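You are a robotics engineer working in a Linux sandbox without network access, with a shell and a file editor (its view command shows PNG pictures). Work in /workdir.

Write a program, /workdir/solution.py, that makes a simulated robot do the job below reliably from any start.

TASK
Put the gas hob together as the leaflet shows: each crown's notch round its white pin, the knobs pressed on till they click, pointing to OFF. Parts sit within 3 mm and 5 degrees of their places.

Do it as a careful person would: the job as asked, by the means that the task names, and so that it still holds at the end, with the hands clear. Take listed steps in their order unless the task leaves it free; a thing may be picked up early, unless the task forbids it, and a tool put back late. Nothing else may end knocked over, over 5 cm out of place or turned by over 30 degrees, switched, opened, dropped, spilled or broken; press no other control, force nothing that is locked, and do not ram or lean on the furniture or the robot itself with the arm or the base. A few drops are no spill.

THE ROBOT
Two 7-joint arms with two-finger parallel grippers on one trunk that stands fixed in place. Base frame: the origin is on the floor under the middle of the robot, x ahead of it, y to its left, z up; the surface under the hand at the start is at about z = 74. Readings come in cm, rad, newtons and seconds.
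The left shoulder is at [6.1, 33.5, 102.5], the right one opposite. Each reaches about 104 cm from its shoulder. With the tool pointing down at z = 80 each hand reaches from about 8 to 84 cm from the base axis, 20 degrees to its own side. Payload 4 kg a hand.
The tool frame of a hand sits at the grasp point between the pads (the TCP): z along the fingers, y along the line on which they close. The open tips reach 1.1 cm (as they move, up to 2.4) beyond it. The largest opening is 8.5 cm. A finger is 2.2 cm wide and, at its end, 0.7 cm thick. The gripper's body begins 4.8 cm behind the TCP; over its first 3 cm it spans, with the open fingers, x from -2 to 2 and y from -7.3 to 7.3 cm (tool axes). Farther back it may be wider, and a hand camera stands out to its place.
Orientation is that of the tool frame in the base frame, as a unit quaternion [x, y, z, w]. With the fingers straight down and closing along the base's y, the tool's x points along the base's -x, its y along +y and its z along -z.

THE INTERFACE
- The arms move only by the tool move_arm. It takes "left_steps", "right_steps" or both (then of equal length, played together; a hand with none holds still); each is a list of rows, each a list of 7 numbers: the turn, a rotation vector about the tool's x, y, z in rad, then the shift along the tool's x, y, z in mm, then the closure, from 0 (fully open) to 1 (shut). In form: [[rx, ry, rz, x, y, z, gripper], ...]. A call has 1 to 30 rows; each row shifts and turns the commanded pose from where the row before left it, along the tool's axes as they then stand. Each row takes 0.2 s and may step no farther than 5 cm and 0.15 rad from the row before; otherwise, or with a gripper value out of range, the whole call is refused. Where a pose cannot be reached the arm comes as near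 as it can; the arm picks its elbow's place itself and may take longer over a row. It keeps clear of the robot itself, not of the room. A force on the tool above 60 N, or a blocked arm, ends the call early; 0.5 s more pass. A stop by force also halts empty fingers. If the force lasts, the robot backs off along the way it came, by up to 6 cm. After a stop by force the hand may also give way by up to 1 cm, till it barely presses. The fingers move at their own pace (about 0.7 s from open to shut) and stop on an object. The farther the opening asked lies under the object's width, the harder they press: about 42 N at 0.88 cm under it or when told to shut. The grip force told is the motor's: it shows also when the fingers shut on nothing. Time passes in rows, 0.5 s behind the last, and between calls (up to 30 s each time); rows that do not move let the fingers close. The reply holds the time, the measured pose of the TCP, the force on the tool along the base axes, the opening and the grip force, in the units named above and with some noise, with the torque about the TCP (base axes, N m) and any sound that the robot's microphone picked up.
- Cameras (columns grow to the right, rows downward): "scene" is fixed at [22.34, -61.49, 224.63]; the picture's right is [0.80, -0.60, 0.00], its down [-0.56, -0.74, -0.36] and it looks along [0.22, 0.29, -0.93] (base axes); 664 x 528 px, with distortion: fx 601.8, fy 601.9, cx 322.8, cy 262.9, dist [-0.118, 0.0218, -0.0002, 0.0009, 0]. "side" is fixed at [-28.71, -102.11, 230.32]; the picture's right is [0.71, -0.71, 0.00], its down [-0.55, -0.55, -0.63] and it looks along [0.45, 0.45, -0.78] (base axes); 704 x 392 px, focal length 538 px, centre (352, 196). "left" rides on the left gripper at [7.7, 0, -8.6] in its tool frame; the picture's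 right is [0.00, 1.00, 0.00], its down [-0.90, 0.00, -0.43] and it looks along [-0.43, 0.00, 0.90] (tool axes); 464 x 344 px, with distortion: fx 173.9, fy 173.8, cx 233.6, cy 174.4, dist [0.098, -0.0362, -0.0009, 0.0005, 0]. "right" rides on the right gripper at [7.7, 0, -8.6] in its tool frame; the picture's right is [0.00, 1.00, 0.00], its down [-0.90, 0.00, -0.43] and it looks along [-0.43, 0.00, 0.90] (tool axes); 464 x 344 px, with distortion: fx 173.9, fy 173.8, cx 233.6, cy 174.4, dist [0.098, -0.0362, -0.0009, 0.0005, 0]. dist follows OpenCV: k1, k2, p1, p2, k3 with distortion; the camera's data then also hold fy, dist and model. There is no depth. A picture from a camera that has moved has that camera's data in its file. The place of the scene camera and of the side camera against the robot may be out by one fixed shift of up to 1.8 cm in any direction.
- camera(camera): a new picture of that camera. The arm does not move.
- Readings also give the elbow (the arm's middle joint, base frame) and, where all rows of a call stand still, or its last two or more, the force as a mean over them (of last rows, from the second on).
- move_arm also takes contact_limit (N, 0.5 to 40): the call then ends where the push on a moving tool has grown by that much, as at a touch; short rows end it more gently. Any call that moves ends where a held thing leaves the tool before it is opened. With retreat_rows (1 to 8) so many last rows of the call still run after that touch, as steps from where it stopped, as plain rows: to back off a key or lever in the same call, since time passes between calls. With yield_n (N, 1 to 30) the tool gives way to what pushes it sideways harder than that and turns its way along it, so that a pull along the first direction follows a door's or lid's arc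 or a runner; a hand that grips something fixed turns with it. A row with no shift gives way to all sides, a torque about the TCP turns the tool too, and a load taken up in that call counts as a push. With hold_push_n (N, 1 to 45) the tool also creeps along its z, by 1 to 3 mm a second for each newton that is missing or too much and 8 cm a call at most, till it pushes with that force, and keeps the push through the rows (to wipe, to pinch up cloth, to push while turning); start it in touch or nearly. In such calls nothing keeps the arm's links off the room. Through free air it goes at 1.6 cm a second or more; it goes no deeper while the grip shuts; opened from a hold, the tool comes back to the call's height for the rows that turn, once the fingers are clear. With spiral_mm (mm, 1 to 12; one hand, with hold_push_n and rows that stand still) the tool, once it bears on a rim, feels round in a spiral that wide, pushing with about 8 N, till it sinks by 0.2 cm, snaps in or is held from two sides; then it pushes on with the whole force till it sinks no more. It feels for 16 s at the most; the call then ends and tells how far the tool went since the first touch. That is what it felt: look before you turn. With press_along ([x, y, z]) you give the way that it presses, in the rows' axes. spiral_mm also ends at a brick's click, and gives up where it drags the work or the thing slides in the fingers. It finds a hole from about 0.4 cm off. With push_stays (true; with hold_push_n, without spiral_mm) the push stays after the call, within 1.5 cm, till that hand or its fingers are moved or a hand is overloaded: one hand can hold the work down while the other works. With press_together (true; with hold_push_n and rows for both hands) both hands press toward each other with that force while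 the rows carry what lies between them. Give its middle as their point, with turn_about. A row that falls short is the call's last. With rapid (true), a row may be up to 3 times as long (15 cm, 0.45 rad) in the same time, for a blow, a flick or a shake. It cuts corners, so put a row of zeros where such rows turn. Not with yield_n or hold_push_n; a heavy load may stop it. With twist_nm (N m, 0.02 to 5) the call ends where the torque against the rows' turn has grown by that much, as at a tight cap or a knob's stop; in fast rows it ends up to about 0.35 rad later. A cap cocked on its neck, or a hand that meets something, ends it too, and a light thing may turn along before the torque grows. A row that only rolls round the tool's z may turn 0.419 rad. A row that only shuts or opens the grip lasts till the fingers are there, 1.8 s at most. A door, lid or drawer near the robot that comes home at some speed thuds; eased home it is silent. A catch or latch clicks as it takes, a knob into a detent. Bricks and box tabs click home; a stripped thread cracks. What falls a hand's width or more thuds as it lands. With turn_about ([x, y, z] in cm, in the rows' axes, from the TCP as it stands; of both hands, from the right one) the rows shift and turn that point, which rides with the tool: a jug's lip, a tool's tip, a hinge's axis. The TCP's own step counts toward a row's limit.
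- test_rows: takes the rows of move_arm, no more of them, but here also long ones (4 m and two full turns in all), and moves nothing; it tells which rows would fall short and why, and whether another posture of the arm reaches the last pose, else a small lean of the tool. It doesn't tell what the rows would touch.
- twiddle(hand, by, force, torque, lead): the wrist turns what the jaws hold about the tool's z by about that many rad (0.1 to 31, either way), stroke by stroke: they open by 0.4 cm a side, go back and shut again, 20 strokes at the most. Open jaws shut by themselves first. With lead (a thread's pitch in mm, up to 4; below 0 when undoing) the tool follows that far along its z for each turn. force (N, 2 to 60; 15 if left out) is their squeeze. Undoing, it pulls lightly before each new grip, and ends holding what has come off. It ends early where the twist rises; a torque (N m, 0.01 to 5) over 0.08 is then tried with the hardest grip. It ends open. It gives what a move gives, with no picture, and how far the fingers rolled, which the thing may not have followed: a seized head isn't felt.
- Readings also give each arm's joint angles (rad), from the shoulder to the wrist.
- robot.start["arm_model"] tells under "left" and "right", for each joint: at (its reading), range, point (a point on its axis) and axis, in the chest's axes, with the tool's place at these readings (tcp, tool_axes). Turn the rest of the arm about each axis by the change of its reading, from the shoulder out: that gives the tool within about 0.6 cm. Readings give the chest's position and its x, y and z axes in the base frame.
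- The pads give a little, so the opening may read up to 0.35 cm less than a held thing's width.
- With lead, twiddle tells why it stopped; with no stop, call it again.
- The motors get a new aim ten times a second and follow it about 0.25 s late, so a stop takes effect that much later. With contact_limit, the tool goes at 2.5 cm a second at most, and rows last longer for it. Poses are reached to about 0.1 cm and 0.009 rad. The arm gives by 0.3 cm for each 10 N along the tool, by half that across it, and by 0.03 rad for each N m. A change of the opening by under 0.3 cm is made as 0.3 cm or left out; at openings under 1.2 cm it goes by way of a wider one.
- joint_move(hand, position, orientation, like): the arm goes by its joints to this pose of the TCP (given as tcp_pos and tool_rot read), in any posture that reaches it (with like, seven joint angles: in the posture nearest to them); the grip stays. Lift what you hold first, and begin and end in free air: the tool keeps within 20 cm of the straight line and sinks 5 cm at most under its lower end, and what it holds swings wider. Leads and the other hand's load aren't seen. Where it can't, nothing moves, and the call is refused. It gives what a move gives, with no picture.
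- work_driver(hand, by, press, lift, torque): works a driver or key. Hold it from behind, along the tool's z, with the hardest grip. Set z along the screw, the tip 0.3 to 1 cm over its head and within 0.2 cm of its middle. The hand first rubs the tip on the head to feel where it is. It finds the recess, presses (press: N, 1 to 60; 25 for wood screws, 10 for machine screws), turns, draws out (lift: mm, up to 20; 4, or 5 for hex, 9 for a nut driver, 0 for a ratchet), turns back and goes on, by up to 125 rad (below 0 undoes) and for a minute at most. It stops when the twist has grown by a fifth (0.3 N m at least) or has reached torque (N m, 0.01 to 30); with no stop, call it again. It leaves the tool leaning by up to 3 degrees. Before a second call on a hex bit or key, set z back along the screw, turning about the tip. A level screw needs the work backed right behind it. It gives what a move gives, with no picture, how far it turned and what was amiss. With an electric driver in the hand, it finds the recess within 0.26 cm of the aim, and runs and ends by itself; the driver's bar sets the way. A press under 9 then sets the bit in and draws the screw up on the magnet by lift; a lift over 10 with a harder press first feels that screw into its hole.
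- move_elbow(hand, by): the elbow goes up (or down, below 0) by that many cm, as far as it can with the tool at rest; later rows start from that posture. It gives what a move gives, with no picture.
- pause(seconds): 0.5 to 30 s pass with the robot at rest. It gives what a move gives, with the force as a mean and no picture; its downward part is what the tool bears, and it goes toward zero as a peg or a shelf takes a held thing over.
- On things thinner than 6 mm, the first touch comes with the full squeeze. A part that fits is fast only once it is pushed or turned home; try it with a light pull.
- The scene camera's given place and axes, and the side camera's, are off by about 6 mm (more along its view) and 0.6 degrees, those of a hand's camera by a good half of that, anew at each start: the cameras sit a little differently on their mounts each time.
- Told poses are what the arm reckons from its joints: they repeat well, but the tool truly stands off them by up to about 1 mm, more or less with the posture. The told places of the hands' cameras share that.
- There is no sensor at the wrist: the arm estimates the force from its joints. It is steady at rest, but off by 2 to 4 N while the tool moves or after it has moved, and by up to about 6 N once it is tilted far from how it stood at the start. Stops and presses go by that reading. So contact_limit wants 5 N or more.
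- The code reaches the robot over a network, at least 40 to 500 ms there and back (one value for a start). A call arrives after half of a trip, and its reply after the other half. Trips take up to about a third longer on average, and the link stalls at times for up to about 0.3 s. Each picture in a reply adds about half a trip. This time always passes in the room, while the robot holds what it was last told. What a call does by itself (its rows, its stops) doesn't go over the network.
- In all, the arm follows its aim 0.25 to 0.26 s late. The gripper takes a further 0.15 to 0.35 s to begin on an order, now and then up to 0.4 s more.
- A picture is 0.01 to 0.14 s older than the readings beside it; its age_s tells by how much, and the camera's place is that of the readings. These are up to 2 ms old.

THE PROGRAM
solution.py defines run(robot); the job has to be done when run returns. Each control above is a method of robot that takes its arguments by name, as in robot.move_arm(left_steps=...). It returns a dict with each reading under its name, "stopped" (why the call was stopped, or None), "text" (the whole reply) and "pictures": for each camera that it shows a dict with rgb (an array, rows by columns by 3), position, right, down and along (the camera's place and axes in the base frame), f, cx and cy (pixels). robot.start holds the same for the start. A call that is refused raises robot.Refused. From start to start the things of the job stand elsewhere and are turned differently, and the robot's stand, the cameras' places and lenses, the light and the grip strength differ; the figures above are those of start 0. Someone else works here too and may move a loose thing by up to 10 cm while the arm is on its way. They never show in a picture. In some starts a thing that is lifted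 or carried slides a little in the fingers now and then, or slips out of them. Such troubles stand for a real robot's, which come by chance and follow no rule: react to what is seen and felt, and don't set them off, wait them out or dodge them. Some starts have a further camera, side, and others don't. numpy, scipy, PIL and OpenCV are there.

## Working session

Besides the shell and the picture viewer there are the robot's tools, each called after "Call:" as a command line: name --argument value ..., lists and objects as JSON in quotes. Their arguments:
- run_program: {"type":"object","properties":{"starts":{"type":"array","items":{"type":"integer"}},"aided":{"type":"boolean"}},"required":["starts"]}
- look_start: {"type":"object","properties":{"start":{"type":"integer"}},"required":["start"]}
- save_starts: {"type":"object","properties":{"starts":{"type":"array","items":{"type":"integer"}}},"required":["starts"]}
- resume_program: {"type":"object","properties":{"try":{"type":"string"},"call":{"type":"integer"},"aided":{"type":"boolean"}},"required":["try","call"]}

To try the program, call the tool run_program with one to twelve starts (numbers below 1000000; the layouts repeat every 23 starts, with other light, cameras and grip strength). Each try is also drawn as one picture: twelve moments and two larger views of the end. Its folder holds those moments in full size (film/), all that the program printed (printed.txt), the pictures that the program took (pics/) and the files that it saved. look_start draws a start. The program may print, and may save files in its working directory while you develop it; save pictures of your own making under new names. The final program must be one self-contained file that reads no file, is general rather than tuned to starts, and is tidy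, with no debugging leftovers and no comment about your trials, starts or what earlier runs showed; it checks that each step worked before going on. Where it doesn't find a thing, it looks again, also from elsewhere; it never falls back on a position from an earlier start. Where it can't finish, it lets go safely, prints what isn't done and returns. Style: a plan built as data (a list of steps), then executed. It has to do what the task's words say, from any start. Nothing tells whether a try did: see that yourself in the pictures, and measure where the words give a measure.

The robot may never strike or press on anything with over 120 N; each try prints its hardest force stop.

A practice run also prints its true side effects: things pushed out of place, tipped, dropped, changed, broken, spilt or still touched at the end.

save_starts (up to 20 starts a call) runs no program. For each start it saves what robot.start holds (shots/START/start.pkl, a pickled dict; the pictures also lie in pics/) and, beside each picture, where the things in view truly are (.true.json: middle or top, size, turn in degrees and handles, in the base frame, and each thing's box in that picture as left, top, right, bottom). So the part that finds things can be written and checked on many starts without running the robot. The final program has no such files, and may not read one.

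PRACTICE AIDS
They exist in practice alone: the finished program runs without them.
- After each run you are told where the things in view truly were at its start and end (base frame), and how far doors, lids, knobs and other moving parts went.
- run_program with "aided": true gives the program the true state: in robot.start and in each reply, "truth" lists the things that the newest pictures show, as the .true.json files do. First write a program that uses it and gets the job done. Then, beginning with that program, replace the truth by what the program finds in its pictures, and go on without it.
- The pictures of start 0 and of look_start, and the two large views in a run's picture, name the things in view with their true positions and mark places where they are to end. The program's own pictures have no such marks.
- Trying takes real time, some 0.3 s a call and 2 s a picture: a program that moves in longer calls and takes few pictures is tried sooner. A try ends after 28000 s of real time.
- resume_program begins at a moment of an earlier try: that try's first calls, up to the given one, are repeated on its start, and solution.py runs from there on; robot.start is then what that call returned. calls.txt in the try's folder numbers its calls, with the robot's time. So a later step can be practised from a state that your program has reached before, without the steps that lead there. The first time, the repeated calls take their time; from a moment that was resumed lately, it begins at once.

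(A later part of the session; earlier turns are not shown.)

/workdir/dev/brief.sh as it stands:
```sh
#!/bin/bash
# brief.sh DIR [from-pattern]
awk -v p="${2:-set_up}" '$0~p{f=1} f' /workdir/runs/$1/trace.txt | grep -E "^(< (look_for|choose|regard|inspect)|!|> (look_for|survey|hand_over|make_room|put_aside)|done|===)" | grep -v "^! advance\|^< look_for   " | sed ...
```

```bash
cd /workdir; dev/brief.sh 015_start2 "dropped <bezel" | grep -v "^> look_for\|^regard" | cut -c1-175 | head -36; echo; grep -h -B3 "fell short" runs/015_start{2,10}/trace.txt | grep -v "^!" | cut -c1-220 | head -8
```

```text
=== dropped <bezel [56.04 33.41 80.31] yaw -0.6 tilt 30.8 s 1.00>
! seat_part: the bezel has slipped out of the fingers
< look_for <bezel [58.92 33.09 74.87] yaw -179.3 tilt 180.0 s 0.90> truth [56.2, 33.4, 80.7] yaw -129.0 tilt 31 ERR [ 2.72 -0.31 -6.28] dyaw cpu 3.0
< choose <left cost 0.30 final False w 4.06 lean -0 pick [58.9 33.1 76.4] yaw 1 put [58.9 33.1 76.4] yaw 1> 
> hand_over left
> put_aside right
< look_for <bezel [ 53. -13.04 78.87] yaw 176.2 tilt 180.0 s 0.71> truth [53.0, -13.1, 78.4] yaw -9.0 tilt 0 ERR [-0. 0.06 0.02] dyaw cpu 3.7
< choose <right cost 0.30 final False w 4.06 lean -0 pick [ 53. -13. 80.4] yaw 26 put [ 53. -13. 80.4] yaw 26> 
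> hand_over right
> put_aside left
< look_for <bezel [49.06 17.12 74.87] yaw -57.3 tilt 180.0 s 0.92> truth [49.1, 17.2, 74.5] yaw 21.0 tilt 180 ERR [-0.04 -0.08 -0.08] dyaw cpu 3.6
< choose <right cost 0.31 final False w 4.06 lean -0 pick [49.1 17.1 76.4] yaw 63 put [49.1 17.1 76.4] yaw 63> 
> hand_over right
! hand_over: the fingers did not close on the bezel as they should
> put_aside right
< look_for <bezel [ 52.9 -13.18 78.87] yaw -123.9 tilt 180.0 s 0.78> truth [52.9, -13.2, 78.5] yaw -6.0 tilt 180 ERR [-0. 0.02 -0.08] dyaw cpu 3.8
< choose <left cost 0.43 final False w 4.06 lean -0 pick [ 52.9 -13.2 80.4] yaw -79 put [ 52.9 -13.2 80.4] yaw -79> 
> hand_over left
> put_aside right
< look_for <bezel [ 53.03 -13.18 78.87] yaw -1.3 tilt 180.0 s 0.79> truth [53.0, -13.2, 78.4] yaw -132.0 tilt 0 ERR [0.03 0.02 0.02] dyaw 
< choose <left cost 0.44 final False w 4.06 lean -0 pick [ 53. -13.2 80.4] yaw -76 put [ 53. -13.2 80.4] yaw -76> 
> hand_over left
> put_aside right
< look_for <bezel [ 52.76 -13.26 78.87] yaw 3.9 tilt 180.0 s 0.76> truth [52.8, -13.3, 78.5] yaw -5.0 tilt 180 ERR [-0.04 0.04 -0.08] dyaw cpu 4.1
< choose <left cost 0.39 final False w 4.06 lean -0 pick [ 52.8 -13.3 80.4] yaw -71 put [ 52.8 -13.3 80.4] yaw -71> 
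> hand_over left
> put_aside right
< look_for <bezel [ 52.94 -13.06 78.87] yaw 177.8 tilt 180.0 s 0.72> truth [52.9, -13.1, 78.4] yaw -127.0 tilt 0 ERR [0.04 0.04 0.02] dyaw cpu 4.3
< choose <left cost 0.41 final False w 4.06 lean 0 pick [ 52.9 -13.1 80.4] yaw -77 put [ 52.9 -13.1 80.4] yaw -77> 
> hand_over left
> put_aside right
< look_for <bezel [ 52.73 -13.29 78.87] yaw 57.0 tilt 180.0 s 0.76> truth [52.7, -13.3, 78.5] yaw -9.0 tilt 180 ERR [ 0.03 0.01 -0.08] dyaw cpu 3.9
< choose <left cost 0.37 final False w 4.06 lean 0 pick [ 52.7 -13.3 80.4] yaw -63 put [ 52.7 -13.3 80.4] yaw -63> 
> hand_over left
> put_aside right
< look_for <bezel [ 52.96 -13.05 78.87] yaw -0.1 tilt 180.0 s 0.77> truth [52.9, -13.1, 78.4] yaw -113.0 tilt 0 ERR [0.06 0.05 0.02] dyaw 

> let_go right
  #213 move_arm right n=1  t 479.2 [66.62, -16.57, 81.14] F [-0.9, 1.5, -2.0] op 8.53 0.0 q [0.1, 0.88, -0.08, 1.32, -0.25, 0.81, 0.24] 
  #214 move_arm right n=7  t 481.3 [66.37, -16.25, 86.31] F [-0.2, 0.8, -0.6] op 8.53 0.0 q [0.09, 0.83, -0.09, 1.25, -0.26, 0.96, 0.23] 
--
> let_go left
  #39 move_arm left n=1  t 98.2 [72.23, 12.7, 81.86] F [0.2, 1.1, 1.8] op 8.05 0.1 q [0.52, 1.06, 0.25, 0.92, 0.1, 1.08, -0.48] 
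  #40 move_arm left n=7  t 100.4 [72.25, 12.74, 86.14] F [0.7, 0.6, -0.9] op 8.05 0.0 q [0.53, 1.03, 0.27, 0.83, 0.11, 1.2, -0.47] 
```

```bash
cd /workdir && wc -l src/*.py && cat dev/build.sh && cat src/a_models.py
```

```text
  227 src/a_models.py
  489 src/b_vision.py
  271 src/c_motion.py
  696 src/d_job.py
 1683 total
#!/bin/bash
# usage: dev/build.sh [clean | extra python line]
cd /workdir
cat src/a_models.py src/b_vision.py src/c_motion.py src/d_job.py > dev/sol.py
if [ "$1" = clean ]; then cp dev/sol.py solution.py; else cat dev/sol.py dev/harness.py > solution.py; echo "$1" >> solution.py; fi
python3 -m py_compile solution.py
"""Puts the gas hob together in the leaflet's order: crowns, caps, pan supports, bezels, knobs.

Everything is found by fitting the outlines of simple solid models to the pictures. Each part is
looked at from close by, gripped, measured in the fingers, lowered by touch and checked in its seat.
Lengths are in cm, angles in rad, poses are 4 x 4 matrices.
"""
from collections import Counter, namedtuple
from contextlib import suppress
from copy import copy
from dataclasses import dataclass, replace
from functools import cache
from itertools import product

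import cv2
import numpy as np
from scipy.ndimage import map_coordinates, maximum_filter, uniform_filter1d
from scipy.spatial.transform import Rotation

# ---------------------------------------------------------------------------------------- poses

FLIP = np.diag([1.0, -1.0, -1.0, 1.0])
inv = np.linalg.inv
norm = np.linalg.norm


def rigid(position, rotation=np.eye(3)):
    pose = np.eye(4)
    pose[:3, :3], pose[:3, 3] = rotation, position
    return pose


def level(x, y, z, yaw=0.0):
    c, s = np.cos(yaw), np.sin(yaw)
    return rigid((x, y, z), [[c, -s, 0], [s, c, 0], [0, 0, 1]])


def nudge(six):
    """The pose made of a shift and a rotation vector."""
    return rigid(six[:3], cv2.Rodrigues(np.array(six[3:], float))[0])


def raised(pose, by):
    return level(0, 0, by) @ pose


def over(height):
    """The half turn about x that takes a level plane of this height into itself."""
    return raised(FLIP, 2 * height)


def carry(pose, points):
    """Points given in a pose's (or in many poses') axes, in the outer axes."""
    return points @ np.swapaxes(pose[..., :3, :3], -1, -2) + pose[..., None, :3, 3]


def yaw_of(pose):
    return np.arctan2(pose[..., 1, 0], pose[..., 0, 0])


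def tilt_of(pose):
    return np.arccos(np.clip(pose[2, 2], -1, 1))


def apart(a, b):
    return norm(a[:2, 3] - b[:2, 3])


def wrap(angle, period=2 * np.pi):
    return (angle + period / 2) % period - period / 2


def tool_pose(position, yaw, lean=0.0, roll=0.0):
    """Fingers down, the camera's side towards yaw, the tips leaning towards that side."""
    return rigid(position, Rotation.from_euler("ZYX", [yaw, -lean, roll]).as_matrix()) @ FLIP


# --------------------------------------------------------------------------------------- models
# A solid is a list of convex pieces, each an array of corners. A model is a list of layers. A layer's
# tone tells how it stands out in a picture; one that faces up (1) or down (-1) shows from there only.

Layer = namedtuple("Layer", "tone solid facing", defaults=[0])


def lathe(profile, sides=28):
    a = np.linspace(0, 2 * np.pi, sides, endpoint=False)
    return [np.concatenate([np.c_[r * np.cos(a), r * np.sin(a), np.full(sides, z)] for r, z in profile])]


def ring(inner, outer, bottom, top, sides=24, span=(0, 2 * np.pi)):
    a = np.linspace(*span, sides + 1)
    return [np.array([(r * np.cos(b), r * np.sin(b), z)
                      for b, r, z in product(a[i:i + 2], (inner, outer), (bottom, top))]) for i in range(sides)]


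def box(xs, ys, zs):
    return [np.array(list(product(xs, ys, zs)), float)]


def placed(solid, *poses):
    return [carry(pose, piece) for pose in poses for piece in solid]


@dataclass(eq=False)
class Kind:
    name: str
    family: str
    radius: float
    height: float
    period: float  # the turn after which it is the same again, 0 if it is round
    solid: list
    bulk: list  # its model in a far view
    model: list  # and in a near one
    entry: float  # how far above its seat it begins to engage
    ledge: float  # how far above its seat it stays at least if it misses it
    count: int = 1


def crown_face(inner, outer, notch, z):
    half, a = 0.42, 0.5
    cheek = [(inner * np.cos(a), inner * np.sin(a)), (outer * np.cos(a), outer * np.sin(a)),
             (np.sqrt(outer ** 2 - half ** 2), half), (np.sqrt(inner ** 2 - half ** 2), half)]
    return (ring(inner, outer, z - 0.01, z, 24, (a, 2 * np.pi - a)) + box((inner - 0.02, notch), (-half, half), (z,))
            + [np.array([(x, side * y, z) for x, y in cheek]) for side in (-1, 1)])


def crown(size, radius):
    solid = ring(radius - 1.08, radius - 0.03, 0, 1.6)
    model = [Layer("any", crown_face(radius - 1.03, radius - 0.06, radius - 0.52, 1.6), 1),
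             Layer("any", crown_face(radius - 1.0, radius, radius - 0.52, 0.0), -1)]
    return Kind(f"{size} crown", "crown", radius, 1.6, 2 * np.pi, solid, [Layer("brass", solid)], model, 1.4, 0.85)


def cap(size, radius):
    solid = (lathe([(radius, 0.54), (radius, 1.22), (0.6 * radius, 1.35)])
             + lathe([(radius - 1.2, 0), (radius - 1.2, 0.54)]))
    return Kind(f"{size} cap", "cap", radius, 1.4, 0, solid, [Layer("dark", solid)], [Layer("any", solid)], 0.55, 0.54)


def pan_support():
    quarter = (box((5.82, 6.58), (-6.58, 6.58), (1.35, 2.4))
               + placed(lathe([(0.37, 0), (0.37, 1.35)], 8), level(FOOT, FOOT, 0))
               + box((5.5, 6.55), (-0.32, 0.32), (2.4, 4.6))
               + box((1.66, 6.2), (-0.32, 0.32), (3.58, 4.6)))
    solid = placed(quarter, *[level(0, 0, 0, k * np.pi / 2) for k in range(4)])
    model = [Layer("dark", solid)]
    return Kind("pan support", "support", 6.6, 4.6, np.pi / 2, solid, model, model, 0.45, 0.41, 3)


def bezel():
    model = [Layer("any", ring(0.85, 2.03, 0.86, 0.87), 1), Layer("any", ring(0.95, 2.1, 0, 0.01), -1)]
    return Kind("bezel", "bezel", 2.03, 0.9, 0, ring(0.85, 2.03, 0, 0.9, 12), model, model, 2.1, 0.7, 3)


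def knob():
    solid = lathe([(1.71, 0), (1.6, 1.54)]) + box((-1.5, 1.5), (-0.55, 0.55), (1.54, 2.87))
    bulk = lathe([(1.71, 0), (1.6, 1.54), (1.1, 2.87)])
    mark = box((0.08, 1.36), (-0.18, 0.18), (2.87, 2.88))
    model = [Layer("dark", solid), Layer("light", mark, 1)]
    return Kind("knob", "knob", 1.7, 2.9, 2 * np.pi, solid, [Layer("dark", bulk)], model, 1.25, 1.0, 3)


# The hob's own axes: origin in the middle of its plate, x from the spindles towards OFF.
TABLE_HEIGHT = 74.0
PLATE_HEIGHT = 4.0
PLATE = (16.5, 17.5)
FOOT = 6.2
PORTS = 22
BURNERS = {"medium": (8.0, 8.5, 2.65), "small": (-7.8, 8.5, 2.3), "large": (8.0, -8.5, 3.0)}
SPINDLES = {"left": (-10.0, -3.6), "middle": (-6.2, -8.8), "right": (-10.0, -14.0)}
WORKTOP = ((-23.0, 48.0), (-66.0, 66.0))

CROWNS = {size: crown(size, burner[2]) for size, burner in BURNERS.items()}
CAPS = {size: cap(size, burner[2]) for size, burner in BURNERS.items()}
SUPPORT, BEZEL, KNOB = pan_support(), bezel(), knob()
KINDS = [*CROWNS.values(), *CAPS.values(), SUPPORT, BEZEL, KNOB]


def hob_models():
    at_spindles = [level(x, y, 0) for x, y in SPINDLES.values()]
    sockets, bases, bosses = [], [], []
    for x, y, radius in BURNERS.values():
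        corners = [level(x + dx, y + dy, 0) for dx, dy in product((-FOOT, FOOT), repeat=2)]
        sockets += placed(ring(0.56, 0.9, 0, 0.41, 12), *corners)
        bases += placed(lathe([(radius + 0.6, 0), (radius + 0.32, 0.6)]), level(x, y, 0))
        bosses += placed(lathe([(radius - 1.25, 1.45)]), level(x, y, 0))
        bosses += placed(lathe([(0.23, 2.0)], 8), level(x - radius + 0.2, y, 0))
    spindles = placed(lathe([(0.69, 0), (0.69, 0.7)], 16) + lathe([(0.26, 0.7), (0.26, 2.03)], 12), *at_spindles)
    dots = placed(placed(lathe([(0.21, 0)], 10), level(2.55, 0, 0)), *at_spindles)
    plate = box((-PLATE[0], PLATE[0]), (-PLATE[1], PLATE[1]), (-PLATE_HEIGHT, 0))
    model = [Layer("dark", sockets + bases), Layer("brass", spindles), Layer("red", dots)]
    return model, plate + sockets + bases + bosses + spindles


HOB_MODEL, HOB_SOLID = hob_models()

# The leaflet's axes: origin in the middle of its lower edge, x away from the reader.
LEAFLET_WIDTH, LEAFLET_RISE = 42.0, np.array([14.2, 0.0, 26.8])
LEAFLET_SOLID = [piece for k in range(14) for piece in box((k - 1.0, 19), (-22, 22), (0, 2.0 * (k + 1)))]
# Its drawings: left, right, top and bottom as shares of the sheet, and how dark they are.
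LEAFLET_DRAWINGS = [(0.05, 0.22, 0.29, 0.46, 0.4), (0.30, 0.46, 0.29, 0.46, 0.2), (0.54, 0.70, 0.29, 0.46, 0.2),
                    (0.77, 0.95, 0.28, 0.47, 0.35), (0.05, 0.22, 0.73, 0.90, 0.3), (0.26, 0.48, 0.65, 0.94, 0.35),
                    (0.53, 0.70, 0.69, 0.86, 0.55), (0.75, 0.97, 0.65, 0.94, 0.55), (0.02, 0.32, 0.02, 0.09, 0.4)]

CAMERA_MOUNT = rigid((7.69, 0, -8.59), [[0, -0.9025, -0.4307], [1, 0, 0], [0, -0.4307, 0.9025]])
OPEN = 8.5
PAD = 1.1  # half a pad's width


def tip_reach(opening):
    """How far the finger tips stand beyond the TCP."""
    return np.sqrt(5.75 ** 2 - (opening / 2 - 0.55) ** 2) - 3.35


def finger_solid(opening):
    """Pads, fingers and their links in tool axes; the two pads come first."""
    h, t = opening / 2, tip_reach(opening)
    slabs = [(PAD, [(h, t), (h + 0.7, t), (h + 0.7, t - 3.8), (h, t - 3.8)]),
             (0.7, [(h + 0.7, t - 0.3), (h + 1.4, t - 1.8), (h + 1.4, t - 3.8), (h + 0.7, t - 3.8)]),
             (1.35, [(h, t - 3.8), (h + 1.5, t - 3.8), (h + 3.1, t - 5.3), (h + 3.1, t - 6.3), (h, t - 5.7)]),
             (2.0, [(h, t - 4.6), (h + 1.3, t - 4.6), (h + 1.4, t - 5.4), (2.0, -8.8), (0.6, -8.4)]),
             (1.4, [(h + 2, t - 5.1), (h + 3.2, t - 5.1), (7.3, -9.5), (5.0, -10.0)])]
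    return [np.array([(x, side * y, z) for x in (-half, half) for y, z in corners])
            for half, corners in slabs for side in (-1, 1)]


PALM_SOLID = (lathe([(4.2, -6.8), (4.2, -14)], 12) + lathe([(5.0, -14), (5.0, -24)], 12)
              + box((4, 10.8), (-2.8, 2.8), (-7.2, -13)) + box((4, 11.5), (-5, 5), (-16, -22)))
```

```bash
cd /workdir && cat src/b_vision.py
```

```text
# --------------------------------------------------------------------------------------- vision


class View:
    """A picture, its camera's told pose put right by a frame in the room and by an error in its own axes."""

    def __init__(self, picture, frame=np.eye(4), error=np.zeros(6)):
        axes = Rotation.from_matrix(np.transpose([picture[k] for k in ("right", "down", "along")]))
        self.told = frame @ rigid(picture["position"], axes.as_matrix())
        self.pose = self.told @ nudge(error)
        self.focal = np.array([picture["f"], picture.get("fy", picture["f"])])
        self.middle = np.array([picture["cx"], picture["cy"]])
        self.dist = picture.get("dist", np.zeros(5))
        rgb = picture["rgb"].astype(np.float32)
        self.hidden = np.zeros(rgb.shape[:2], np.uint8)
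        self.size = np.array(rgb.shape[1::-1])
        self.widest = 1.1 * norm(self.size / 2 / self.focal)
        grey = rgb.mean(2)
        rgb *= 150 / np.median(rgb[grey > np.median(grey)], axis=0)
        grey = rgb.mean(2)
        self.rgb = rgb
        # Each tone rises from the inside of a layer to its outside.
        self.tones = {"dark": grey, "light": -grey,
                      "brass": rgb[..., 2] - rgb[..., 0], "red": rgb[..., 1] - rgb[..., 0]}

    def pixels(self, flat):
        k1, k2, p1, p2, k3 = self.dist
        a, b = flat[..., 0], flat[..., 1]
        r = np.minimum(a * a + b * b, self.widest ** 2)
        gain = 1 + r * (k1 + r * (k2 + r * k3))
        bent = [a * gain + 2 * p1 * a * b + p2 * (r + 2 * a * a), b * gain + p1 * (r + 2 * b * b) + 2 * p2 * a * b]
        return np.stack(bent, -1) * self.focal + self.middle

    def project(self, points):
        return self.pixels(flatten(carry(inv(self.pose), points)))

    def shows(self, pixels, border=3):
        inside = np.all((pixels >= border) & (pixels < self.size - 1 - border), axis=-1)
        index = np.where(inside[..., None], pixels + 0.5, 0).astype(int)
        return inside & (self.hidden[index[..., 1], index[..., 0]] == 0)

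    def without(self, solid, margin=3):
        """The same view, but for what a solid covers in it."""
        view = copy(self)
        view.hidden = self.hidden.copy()
        for piece in solid:
            if carry(inv(self.pose), piece)[:, 2].min() > 0.5:
                hull = cv2.convexHull(np.clip(self.project(piece), -2000, 2000).round().astype(np.int32))
                cv2.fillConvexPoly(view.hidden, hull, 1)
                cv2.polylines(view.hidden, [hull], True, 1, 2 * margin)
        return view

    def beyond(self, things):
        """The same view, but for the outlines of known things, each a solid and its pose."""
        view = self.without([])
        for solid, pose in things:
            for pixel in outline(self, solid, inv(self.pose) @ pose)[1].round().astype(int):
                cv2.circle(view.hidden, tuple(pixel), 2, 1, -1)
        return view

    def scale(self, points):
        """Pixels for each cm at some points."""
        return self.focal[0] / norm(points - self.pose[:3, 3], axis=-1)

    def sight(self, point):
        """The way from the camera to a point."""
        return (point - self.pose[:3, 3]) / norm(point - self.pose[:3, 3])

    def sample(self, image, points):
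        """The image's values at a 2-D array of points in the room, and where these are in sight."""
        pixels = self.project(points).astype(np.float32)
        return cv2.remap(image, pixels, None, cv2.INTER_LINEAR, borderMode=cv2.BORDER_REPLICATE), self.shows(pixels, 1)


def flatten(points):
    return points[..., :2] / np.maximum(points[..., 2:], 0.5)


def outline(view, solid, to_camera):
    """Points along the visible outline of a solid: in its own axes, in pixels, and their outward normals."""
    fine, focal = 3, view.focal[0]
    pieces = [(piece, flatten(carry(to_camera, piece))) for piece in solid]
    pieces = [(piece, flat) for piece, flat in pieces if np.abs(flat).max() < 1.3 * view.widest]
    if not pieces:
        return np.zeros((0, 3)), np.zeros((0, 2)), np.zeros((0, 2))
    corners = np.concatenate([piece for piece, _ in pieces])
    flat = (np.concatenate([flat for _, flat in pieces]) * focal).astype(np.float32)
    origin = flat.min(0) - 5
    cover = np.zeros(((flat.max(0) + 6 - origin) * fine).astype(int)[::-1], np.uint8)
    starts, ends, first = [], [], 0
    for piece, _ in pieces:
        hull = first + cv2.convexHull(flat[first:first + len(piece)], returnPoints=False)[:, 0]
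        cv2.fillConvexPoly(cover, ((flat[hull] - origin) * fine * 8).round().astype(np.int32), 1, shift=3)
        starts += [*hull]
        ends += [*hull[1:], hull[0]]
        first += len(piece)
    starts, ends = np.array(starts), np.array(ends)
    lengths = norm(flat[ends] - flat[starts], axis=1)
    counts = np.where(lengths > 0.3, np.maximum(1, (lengths / 1.5).round()), 0).astype(int)
    edge = np.repeat(np.arange(len(counts)), counts)
    share = (np.arange(len(edge)) - (np.cumsum(counts) - counts)[edge] + 0.5) / counts[edge]
    starts, ends = starts[edge], ends[edge]
    points = corners[starts] + (corners[ends] - corners[starts]) * share[:, None]
    at = flatten(carry(to_camera, points)) * focal
    along = (flat[ends] - flat[starts]) / lengths[edge, None]

    def covered(out):
        index = ((at + out * along[:, ::-1] * (1, -1) - origin) * fine).round().astype(int)
        return cover[index[:, 1], index[:, 0]] > 0

    pixels = view.pixels(at / focal)
    along_bent = view.pixels((at + along) / focal) - pixels
    normals = along_bent[:, ::-1] * (1, -1) / norm(along_bent, axis=1, keepdims=True)
    keep = covered(-0.7) & ~covered(0.7) & ~covered(1.5) & ~covered(2.3) & view.shows(pixels)
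    return points[keep], pixels[keep], normals[keep]


def seek_edges(view, tone, pixels, normals, reach):
    """The place of the best edge along each normal, and whether there is one."""
    steps = np.arange(-reach - 1, reach + 1.01, 0.25)
    track = pixels[:, None] + normals[:, None] * steps[:, None]

    def rises(image):
        values = map_coordinates(image, [track[..., 1], track[..., 0]], order=1, mode="nearest")
        return values[:, 6:] - values[:, :-6]

    if tone == "any":
        rise = norm([rises(view.rgb[..., k]) for k in range(3)], axis=0) / np.sqrt(3)
    else:
        rise = rises(view.tones[tone])
    steps = steps[3:-3]
    best = np.argmax(rise * (1 - 0.3 * (steps / reach) ** 2), axis=1)
    peak = rise[np.arange(len(best)), best]
    weights = np.maximum(rise - 0.6 * peak[:, None], 0) * (np.abs(steps - steps[best, None]) < 1.6)
    offsets = (weights * steps).sum(1) / (weights.sum(1) + 1e-9)
    found = (peak > (5 if tone == "any" else 9)) & (best > 0) & (best < len(steps) - 1)
    return pixels + normals * offsets[:, None], found


def fit(sights, spreads, reaches, tolerance=0.8):
    """Finds the parameters that lay models' outlines on the pictures' edges.

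    A sight is a view, a model and a function from the parameters to the model's pose in the camera's
    axes. Gives the parameters, the share of the outline that lies on edges, and the outline's length.
    """
    spreads = np.array(spreads, float)
    params, share, length = np.zeros(len(spreads)), 0.0, 0
    for reach in reaches:
        matches, length = [], 0
        for view, model, to_camera in sights:
            for tone, solid, facing in model:
                if facing * inv(to_camera(params))[2, 3] >= 0:
                    points, pixels, normals = outline(view, solid, to_camera(params))
                    edges, found = seek_edges(view, tone, pixels, normals, reach)
                    matches.append((view, to_camera, points[found], edges[found], normals[found]))
                    length += len(points)
        if length < 8:
            return params, 0.0, length

        def misses(p):
            return np.concatenate([((view.pixels(flatten(carry(to_camera(p), points))) - edges) * normals).sum(1)
                                   for view, to_camera, points, edges, normals in matches])

        miss = misses(params)
        slopes = np.array([(misses(params + 1e-3 * unit) - miss) * 1e3 for unit in np.eye(len(params))]).T
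        step = np.zeros(len(params))
        for _ in range(5):
            weights = 1 / (1 + ((miss + slopes @ step) / max(0.4, reach / 4)) ** 2)
            step = -np.linalg.solve(slopes.T * weights @ slopes + np.diag(spreads ** -2),
                                    slopes.T * weights @ miss + params / spreads ** 2)
        params = params + step
        share = np.sum(np.abs(miss + slopes @ step) < tolerance) / length
    return params, share, length


FLAT = (2, 2, 1e-4, 1e-5, 1e-5, 0.5)  # the spreads of a thing that lies flat at a known height
FREE = (0.5, 0.5, 0.3, 0.08, 0.08, 0.2)
SEATED = (0.2, 0.2, 0.2, 0.03, 0.03, 0.1)


def fit_pose(views, model, pose, spreads=FLAT, reaches=(4, 3, 2, 2)):
    """Refines a pose by shifts and turns in its own axes; gives it with the share and length of its outline."""
    def sight(view):
        to_camera = inv(view.pose) @ pose
        return view, model, lambda p: to_camera @ nudge(p)

    tolerance = max(0.8, 0.1 * views[0].scale(pose[:3, 3]))
    params, share, length = fit([sight(view) for view in views], spreads, reaches, tolerance)
    return pose @ nudge(params), share, length


class TopView:
    """A picture laid onto a level square of the room, as seen from straight above."""

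    def __init__(self, view, centre, half, cell=0.25):
        self.view, self.cell = view, cell
        axis = np.arange(-half, half, cell)
        self.xy = np.stack(np.meshgrid(centre[0] + axis, centre[1] + axis, indexing="ij"), -1)

    def layer(self, image, z):
        return self.view.sample(image, np.dstack([self.xy, np.full(self.xy.shape[:2], z)]))

    def darkness(self, z, span):
        """From 0 to 1, how much darker each place is than its surroundings within span."""
        grey, seen = self.layer(self.view.tones["dark"], z)
        around = cv2.morphologyEx(cv2.blur(grey, (3, 3)), cv2.MORPH_CLOSE, np.ones((int(span / self.cell) | 1,) * 2))
        return np.clip((1 - grey / (around + 1) - 0.1) / 0.4, 0, 1) * seen

    def stencil(self, half):
        n = int(half / self.cell)
        return np.mgrid[-n:n + 1, -n:n + 1].astype(np.float32) * self.cell

    def peaks(self, score, least, spacing):
        tops = np.argwhere((score == maximum_filter(score, int(2 * spacing / self.cell) | 1)) & (score > least))
        return sorted(map(tuple, tops), key=lambda at: -score[at])

    def match(self, image, pattern, half, yaws):
        """For each place the best score of a pattern (inside and outside masks of x and y), and its yaw."""
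        x, y = self.stencil(half)
        scores = []
        for yaw in yaws:
            inside, outside = pattern(x * np.cos(yaw) + y * np.sin(yaw), y * np.cos(yaw) - x * np.sin(yaw))
            kernel = inside / inside.sum() - outside / outside.sum()
            scores.append(cv2.filter2D(image, -1, kernel.astype(np.float32), borderType=cv2.BORDER_CONSTANT))
        return np.max(scores, 0), np.array(yaws)[np.argmax(scores, 0)]


def hob_pattern(x, y):
    to_socket = np.min([np.hypot(np.abs(x - bx) - FOOT, np.abs(y - by) - FOOT) for bx, by, _ in BURNERS.values()], 0)
    to_base = np.min([np.hypot(x - bx, y - by) - radius for bx, by, radius in BURNERS.values()], 0)
    return ((to_socket < 1.0) | (np.abs(to_base + 0.2) < 0.6),
            (np.abs(to_socket - 1.8) < 0.4) | (np.abs(to_base - 1.7) < 0.6))


def support_pattern(x, y):
    to_frame = np.abs(np.maximum(np.abs(x), np.abs(y)) - FOOT)
    return to_frame < 0.45, np.abs(to_frame - 1.5) < 0.4


def find_hob(view, centre, half, yaws):
    """The hob's pose as this view has it, or None."""
    z = TABLE_HEIGHT + PLATE_HEIGHT
    top = TopView(view, centre, half, 0.3)
    score, yaw = top.match(top.darkness(z, 9), hob_pattern, 22, yaws)
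    for at in top.peaks(score, 0.1, 5)[:3]:
        pose, share, length = fit_pose([view], HOB_MODEL, level(*top.xy[at], z, yaw[at]),
                                       (2, 2, 2, 0.01, 0.01, 0.2), (5, 4, 3, 2, 2))
        if share > 0.5 and length > 200:
            return pose
    return None


def find_leaflet(view, hob):
    """The pose behind the hob at which the leaflet's drawings match the picture best."""
    u, v = np.meshgrid(np.linspace(0.02, 0.98, 25), np.linspace(0.02, 0.98, 17))
    ink = sum(dark * ((u > left) & (u < right) & (v > top) & (v < bottom))
              for left, right, top, bottom, dark in LEAFLET_DRAWINGS).ravel()
    ink = (ink - ink.mean()) / ink.std()
    sheet = np.outer(1 - v, LEAFLET_RISE) + np.outer(0.5 - u, (0, LEAFLET_WIDTH, 0))
    grey = cv2.GaussianBlur(view.tones["light"], (0, 0), 2.5)
    best = np.array([28.0, 0.0, 0.0])
    for steps, counts in (((1.5, 1.5, 0.07), (7, 14, 6)), ((0.5, 0.5, 0.02), (3, 3, 3))):
        tries = best + np.array(list(product(*[range(-n, n + 1) for n in counts]))) * steps
        values, _ = view.sample(grey, carry(np.array([hob @ level(x, y, -PLATE_HEIGHT, a) for x, y, a in tries]), sheet))
        match = values @ ink / (values.std(1) + 3) / len(ink)
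        best = tries[np.argmax(match)]
    return hob @ level(best[0], best[1], -PLATE_HEIGHT, best[2])


def polar(radii, z, count=180):
    a = np.linspace(0, 2 * np.pi, count, endpoint=False)
    return np.stack([np.c_[r * np.cos(a), r * np.sin(a), np.full(count, z)] for r in radii])


def turned_to_peak(pose, signal, width):
    """The pose turned about its z so that its x points at the middle of a signal's hump."""
    step = 2 * np.pi / len(signal)
    half = int(width / 2 / step)
    near = np.argmax(uniform_filter1d(signal, 2 * half + 1, mode="wrap")) + np.arange(-2 * half, 2 * half + 1)
    hump = signal[near % len(signal)]
    weights = np.clip(hump / (hump.max() + 1e-9) - 0.3, 1e-9, 0.3)
    return pose @ level(0, 0, 0, step * (weights @ near) / weights.sum())


def turned_to_notch(view, kind, pose):
    """The notch is where the rim of a crown's top differs from the face farther in."""
    colours, seen = view.sample(view.rgb, carry(pose, polar(kind.radius - np.array([0.2, 0.33, 0.7, 0.8]), kind.height)))
    rim, face = colours[:2].mean(0), colours[2:].mean(0)
    signal = norm(rim - face, axis=1) / (norm(face, axis=1) + 20) * seen.all(0)
    return turned_to_peak(pose, signal, 0.9 / kind.radius)


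def turned_to_mark(view, pose):
    grey, seen = view.sample(view.tones["dark"], carry(pose, polar((0.5, 0.7, 0.9), KNOB.height)))
    return turned_to_peak(pose, ((grey - grey.min()) * seen).mean(0), 0.6)


@dataclass(eq=False)
class Part:
    kind: Kind
    pose: np.ndarray
    share: float = 1.0

    def solid(self):
        return placed(self.kind.solid, self.pose)

    def middle(self):
        return (self.pose @ level(0, 0, self.kind.height / 2))[:3, 3]


def port_marks(view, part):
    """How clearly a crown's flame ports show in the lower and in the upper half of the wall that faces the camera."""
    camera = (inv(part.pose) @ view.pose)[:3, 3]
    normals = polar([1.0], 0.0)[0]
    facing = np.maximum(normals @ camera / norm(camera) - 0.25, 0) * np.clip(8 * (0.94 - normals[:, 0]), 0, 1)
    wall = np.concatenate([polar([part.kind.radius - 0.03], z) for z in (0.52, 1.08)])
    grey, seen = view.sample(view.tones["dark"], carry(part.pose, wall))
    ripple = grey - uniform_filter1d(grey, len(normals) // PORTS, mode="wrap")
    return np.abs(np.fft.fft(ripple * facing * seen)[:, PORTS])


def spigot_mark(view, part):
    """How sharp an edge shows on a cap where its spigot is, or would be if it lay the other way up."""
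    radii = part.kind.radius - 1.2 + np.linspace(-0.6, 0.6, 25)
    grey, _ = view.sample(view.tones["dark"], carry(part.pose, polar(radii, 1.76 if part.pose[2, 2] > 0 else 0.0)))
    sectors = grey.reshape(len(radii), 12, -1).mean(2)
    return np.median(np.abs(sectors - uniform_filter1d(sectors, 9, axis=0))[8:-8].max(0) / (sectors.mean(0) + 10))


def agreement(views, part):
    """From -1 to 1, how well the markings of a crown or a cap agree with the way up that it is taken to lie."""
    if part.kind.family == "crown":
        lower, upper = sum(port_marks(view, part) for view in views)
        return (upper - lower) / (upper + lower + 3)
    if part.kind.family == "cap":
        mark = np.mean([spigot_mark(view, part) for view in views])
        return np.clip((0.028 - mark) / 0.012, -1, 1) * np.sign(part.pose[2, 2])
    return 0.0


def either_way_up(views, part, floor):
    """Of a part as fitted, turned over, and lying flat on a floor either way up, the one that the views bear out."""
    kind = part.kind
    flat = level(*part.middle()[:2], floor, yaw_of(part.pose))
    rated = []
    for (pose, spreads, bonus), turn in product([(part.pose, FREE, 0.0), (flat, FLAT, 0.08)],
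                                                [np.eye(4), over(kind.height / 2)]):
        other = measure(views, kind, pose @ turn, spreads, rough=False)
        rated.append((other.share + bonus + 0.15 * agreement(views, other), other))
    return max(rated, key=lambda rating: rating[0])[1]


def measure(views, kind, pose, spreads=FLAT, rough=True):
    """A part of this kind fitted near a pose; if that is a rough one, its notch or mark is looked for anew."""
    scale = views[0].scale(pose[:3, 3])
    reach = max(3.0, round(0.6 * scale))
    model = kind.bulk if rough else kind.model
    pose, share, length = fit_pose(views, model, pose, spreads, (reach, 0.5 * reach + 1, 2, 2))
    if rough and kind.family in ("knob", "crown"):
        pose = turned_to_mark(views[0], pose) if kind is KNOB else turned_to_notch(views[0], kind, pose)
        if kind is KNOB or scale > 7:
            pose, share, length = fit_pose(views, kind.model, pose, spreads, (3, 2, 2))
    return Part(kind, pose, share * min(1.0, length / (2.8 * kind.radius * scale * len(views))))


def fit_held(view, tool, part):
    """A held part, its pose in tool axes, fitted anew: it may have slid, swung or turned between the pads."""
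    kind = part.kind
    middle = rigid(part.middle())
    to_camera = inv(view.pose) @ tool

    def fitted(looseness, reaches, x=0.0, z=0.0):
        def pose(p):
            return level(x, 0, z) @ middle @ nudge([*p[:5], 0]) @ inv(middle) @ part.pose @ level(0, 0, 0, p[5])

        spreads = (looseness, 0.03, looseness, 0.003, 0.2 * looseness, 0.1 if kind.family == "crown" else 0.003)
        params, share, _ = fit([(view, kind.model, lambda p: to_camera @ pose(p))], spreads, reaches)
        return Part(kind, pose(params), share)

    still, slid = fitted(0.012, (4, 3, 2, 2)), fitted(0.3, (10, 7, 4, 2, 2))
    if max(still.share, slid.share) < 0.7:
        further = [fitted(0.3, (5, 4, 2, 2), x, z) for x, z in product((-0.8, -0.4, 0, 0.4, 0.8), (0, 0.5))]
        slid = max([slid, *further], key=lambda other: other.share - 0.1 * norm(other.middle() - part.middle()))
    moved = norm(slid.middle() - part.middle()) > 0.25 or tilt_of(inv(part.pose) @ slid.pose) > 0.07
    return slid if moved and slid.share > still.share + 0.05 else still


def candidates(top, floor):
    """Places where a part may lie on a floor of this height: the kinds it may be, x, y and yaw."""
    view = top.view
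    score, yaw = top.match(top.darkness(floor + 1.9, 5), support_pattern, 11, np.arange(0, np.pi / 2, np.pi / 40))
    for at in top.peaks(score, 0.3, 5):
        yield [SUPPORT], *top.xy[at], yaw[at]

    colours, seen = top.layer(view.rgb, floor + 1.2)
    brass = ((colours[..., 0] - colours[..., 2]) / (colours[..., 0] + 30) > 0.3) & seen
    brassy = cv2.blur(brass.astype(np.float32), (int(4 / top.cell),) * 2) > 0.2

    dark = (top.darkness(floor + 1.2, 10) > 0.55).astype(np.uint8)
    dark = cv2.morphologyEx(dark, cv2.MORPH_CLOSE, np.ones((int(0.9 / top.cell) | 1,) * 2))
    depth = cv2.GaussianBlur(cv2.distanceTransform(dark, cv2.DIST_L2, 5), (0, 0), 0.4 / top.cell) * top.cell
    for at in top.peaks(depth, 1.0, 2):
        if depth[at] < 3.4 and not brassy[at]:
            yield [KNOB, *CAPS.values()], *top.xy[at], 0.0

    x, y = top.stencil(2.8)
    radius = np.hypot(x, y)
    band = ((radius > 1.3) & (radius < 2.7)).astype(np.float32)
    for at in top.peaks(cv2.filter2D(brass.astype(np.float32), -1, band / band.sum()), 0.45, 2.5):
        yield list(CROWNS.values()), *top.xy[at], 0.0

    grey, seen = top.layer(view.tones["dark"], floor + BEZEL.height)
    slope = cv2.Sobel(grey, -1, 0, 1) + 1j * cv2.Sobel(grey, -1, 1, 0)
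    doubled = slope ** 2 / (np.abs(slope) ** 2 + 20 ** 2) * seen  # an edge's way, whichever side is brighter
    spokes = (x + 1j * y) ** 2 / (radius ** 2 + 1e-6)
    rims = []
    for rim in (0.85, BEZEL.radius):
        band = np.abs(radius - rim) < 0.2
        rims.append(sum(cv2.filter2D(part(doubled).astype(np.float32), -1, part(spokes) * band / np.float32(band.sum()))
                        for part in (np.real, np.imag)))
    bright = cv2.blur(grey, (int(2.5 / top.cell),) * 2) > 0.55 * cv2.blur(grey, (int(7 / top.cell),) * 2)
    score = np.sqrt(np.clip(rims[0], 0, 1) * np.clip(rims[1], 0, 1)) * bright
    for at in top.peaks(score * ~brassy, 0.25, 2)[:12]:
        yield [BEZEL], *top.xy[at], 0.0


def find_parts(view, centre, half, floor, allowed):
    """The parts that lie flat on a floor in a square about the centre, at places where allowed(x, y) holds."""
    found = []
    for kinds, x, y, yaw in candidates(TopView(view, centre, half), floor):
        if allowed(x, y):
            found.append(max((measure([view], kind, level(x, y, floor, yaw)) for kind in kinds), key=lambda p: p.share))
    parts = []
    for part in sorted(found, key=lambda p: -p.share):
        if part.share > 0.55 and all(apart(part.pose, other.pose) > 3.2 for other in parts):
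            parts.append(part)
    return parts


def attitudes(kind):
    """Rotations that cover the ways in which a fallen part may lie."""
    tilts = {"crown": (0, 20, 38, 55, 70, 90), "cap": (0, 20, 38, 55, 70), "support": (0, 10, 20, 30, 180),
             "bezel": (0, 20, 38, 55, 125, 142, 160, 180), "knob": (0, 30, 60, 90, 130, 180)}
    for tilt in tilts[kind.family]:
        for way in range(0, 360, 45 if tilt < 30 or kind is SUPPORT else 30) if tilt % 180 else (0,):
            for turn in range(0, 90, 9) if kind is SUPPORT else (0,):
                yield Rotation.from_euler("ZYZ", [way, tilt, turn - way], degrees=True).as_matrix()


def find_fallen(views, kind, middles):
    """The part that fits several views best, lying anyhow with its middle near one of many points."""
    tone, solid, _ = kind.bulk[0]
    centre, sights = middles.mean(0), []
    for view in views:
        smooth = cv2.GaussianBlur(view.tones.get(tone, view.tones["dark"]), (0, 0), 1.8)
        slope = cv2.Sobel(smooth, -1, 1, 0) + 1j * cv2.Sobel(smooth, -1, 0, 1)
        slope *= (view.hidden == 0) / (np.abs(slope) + (8 if tone == "any" else 25))
        whole = view.without([])
        whole.hidden[:] = 0
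        sights.append((whole, np.pad(slope, 1), view.project(middles), view.scale(middles) / view.scale(centre)))
    starts = []
    for rotation in attitudes(kind):
        lying = rigid((0, 0, 0), rotation) @ level(0, 0, -kind.height / 2)
        scores = np.zeros(len(middles))
        for view, slope, places, sizes in sights:
            _, pixels, normals = outline(view, solid, inv(view.pose) @ rigid(centre) @ lying)
            for k in np.linspace(0, len(pixels), 40, endpoint=False).astype(int) if len(pixels) else ():
                at = places + np.outer(sizes, pixels[k] - view.project(centre[None])[0])
                column, row = np.clip(at + 1.5, 0, view.size + 1).astype(int).T
                rise = (slope[row, column] * complex(normals[k, 0], -normals[k, 1])).real
                scores += np.abs(rise) if tone == "any" else rise
        starts.append((scores.max(), rigid(middles[scores.argmax()]) @ lying))
    parts = [measure(views, kind, pose, FREE) for _, pose in sorted(starts, key=lambda start: -start[0])[:12]]
    if kind is KNOB:
        for pose, turn in product([part.pose for part in parts[:4]], np.radians(range(0, 360, 30))):
            parts.append(measure(views, kind, pose @ level(0, 0, 0, turn), FREE, rough=False))
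    return max(parts, key=lambda part: part.share)


def calibrate(views, hob):
    """From views taken with the hand turned differently: its camera's error, the hob's pose and the fit's share."""
    def sight(view):
        return view, HOB_MODEL, lambda p: inv(view.told @ nudge(p[:6])) @ hob @ nudge(p[6:])

    spreads = (0.6, 0.6, 0.6, 0.01, 0.01, 0.01, 1, 1, 0.1, 0.001, 0.001, 0.03)
    params, share, _ = fit([sight(view) for view in views], spreads, (10, 8, 5, 3, 2, 2))
    return params[:6], hob @ nudge(params[6:]), share
```

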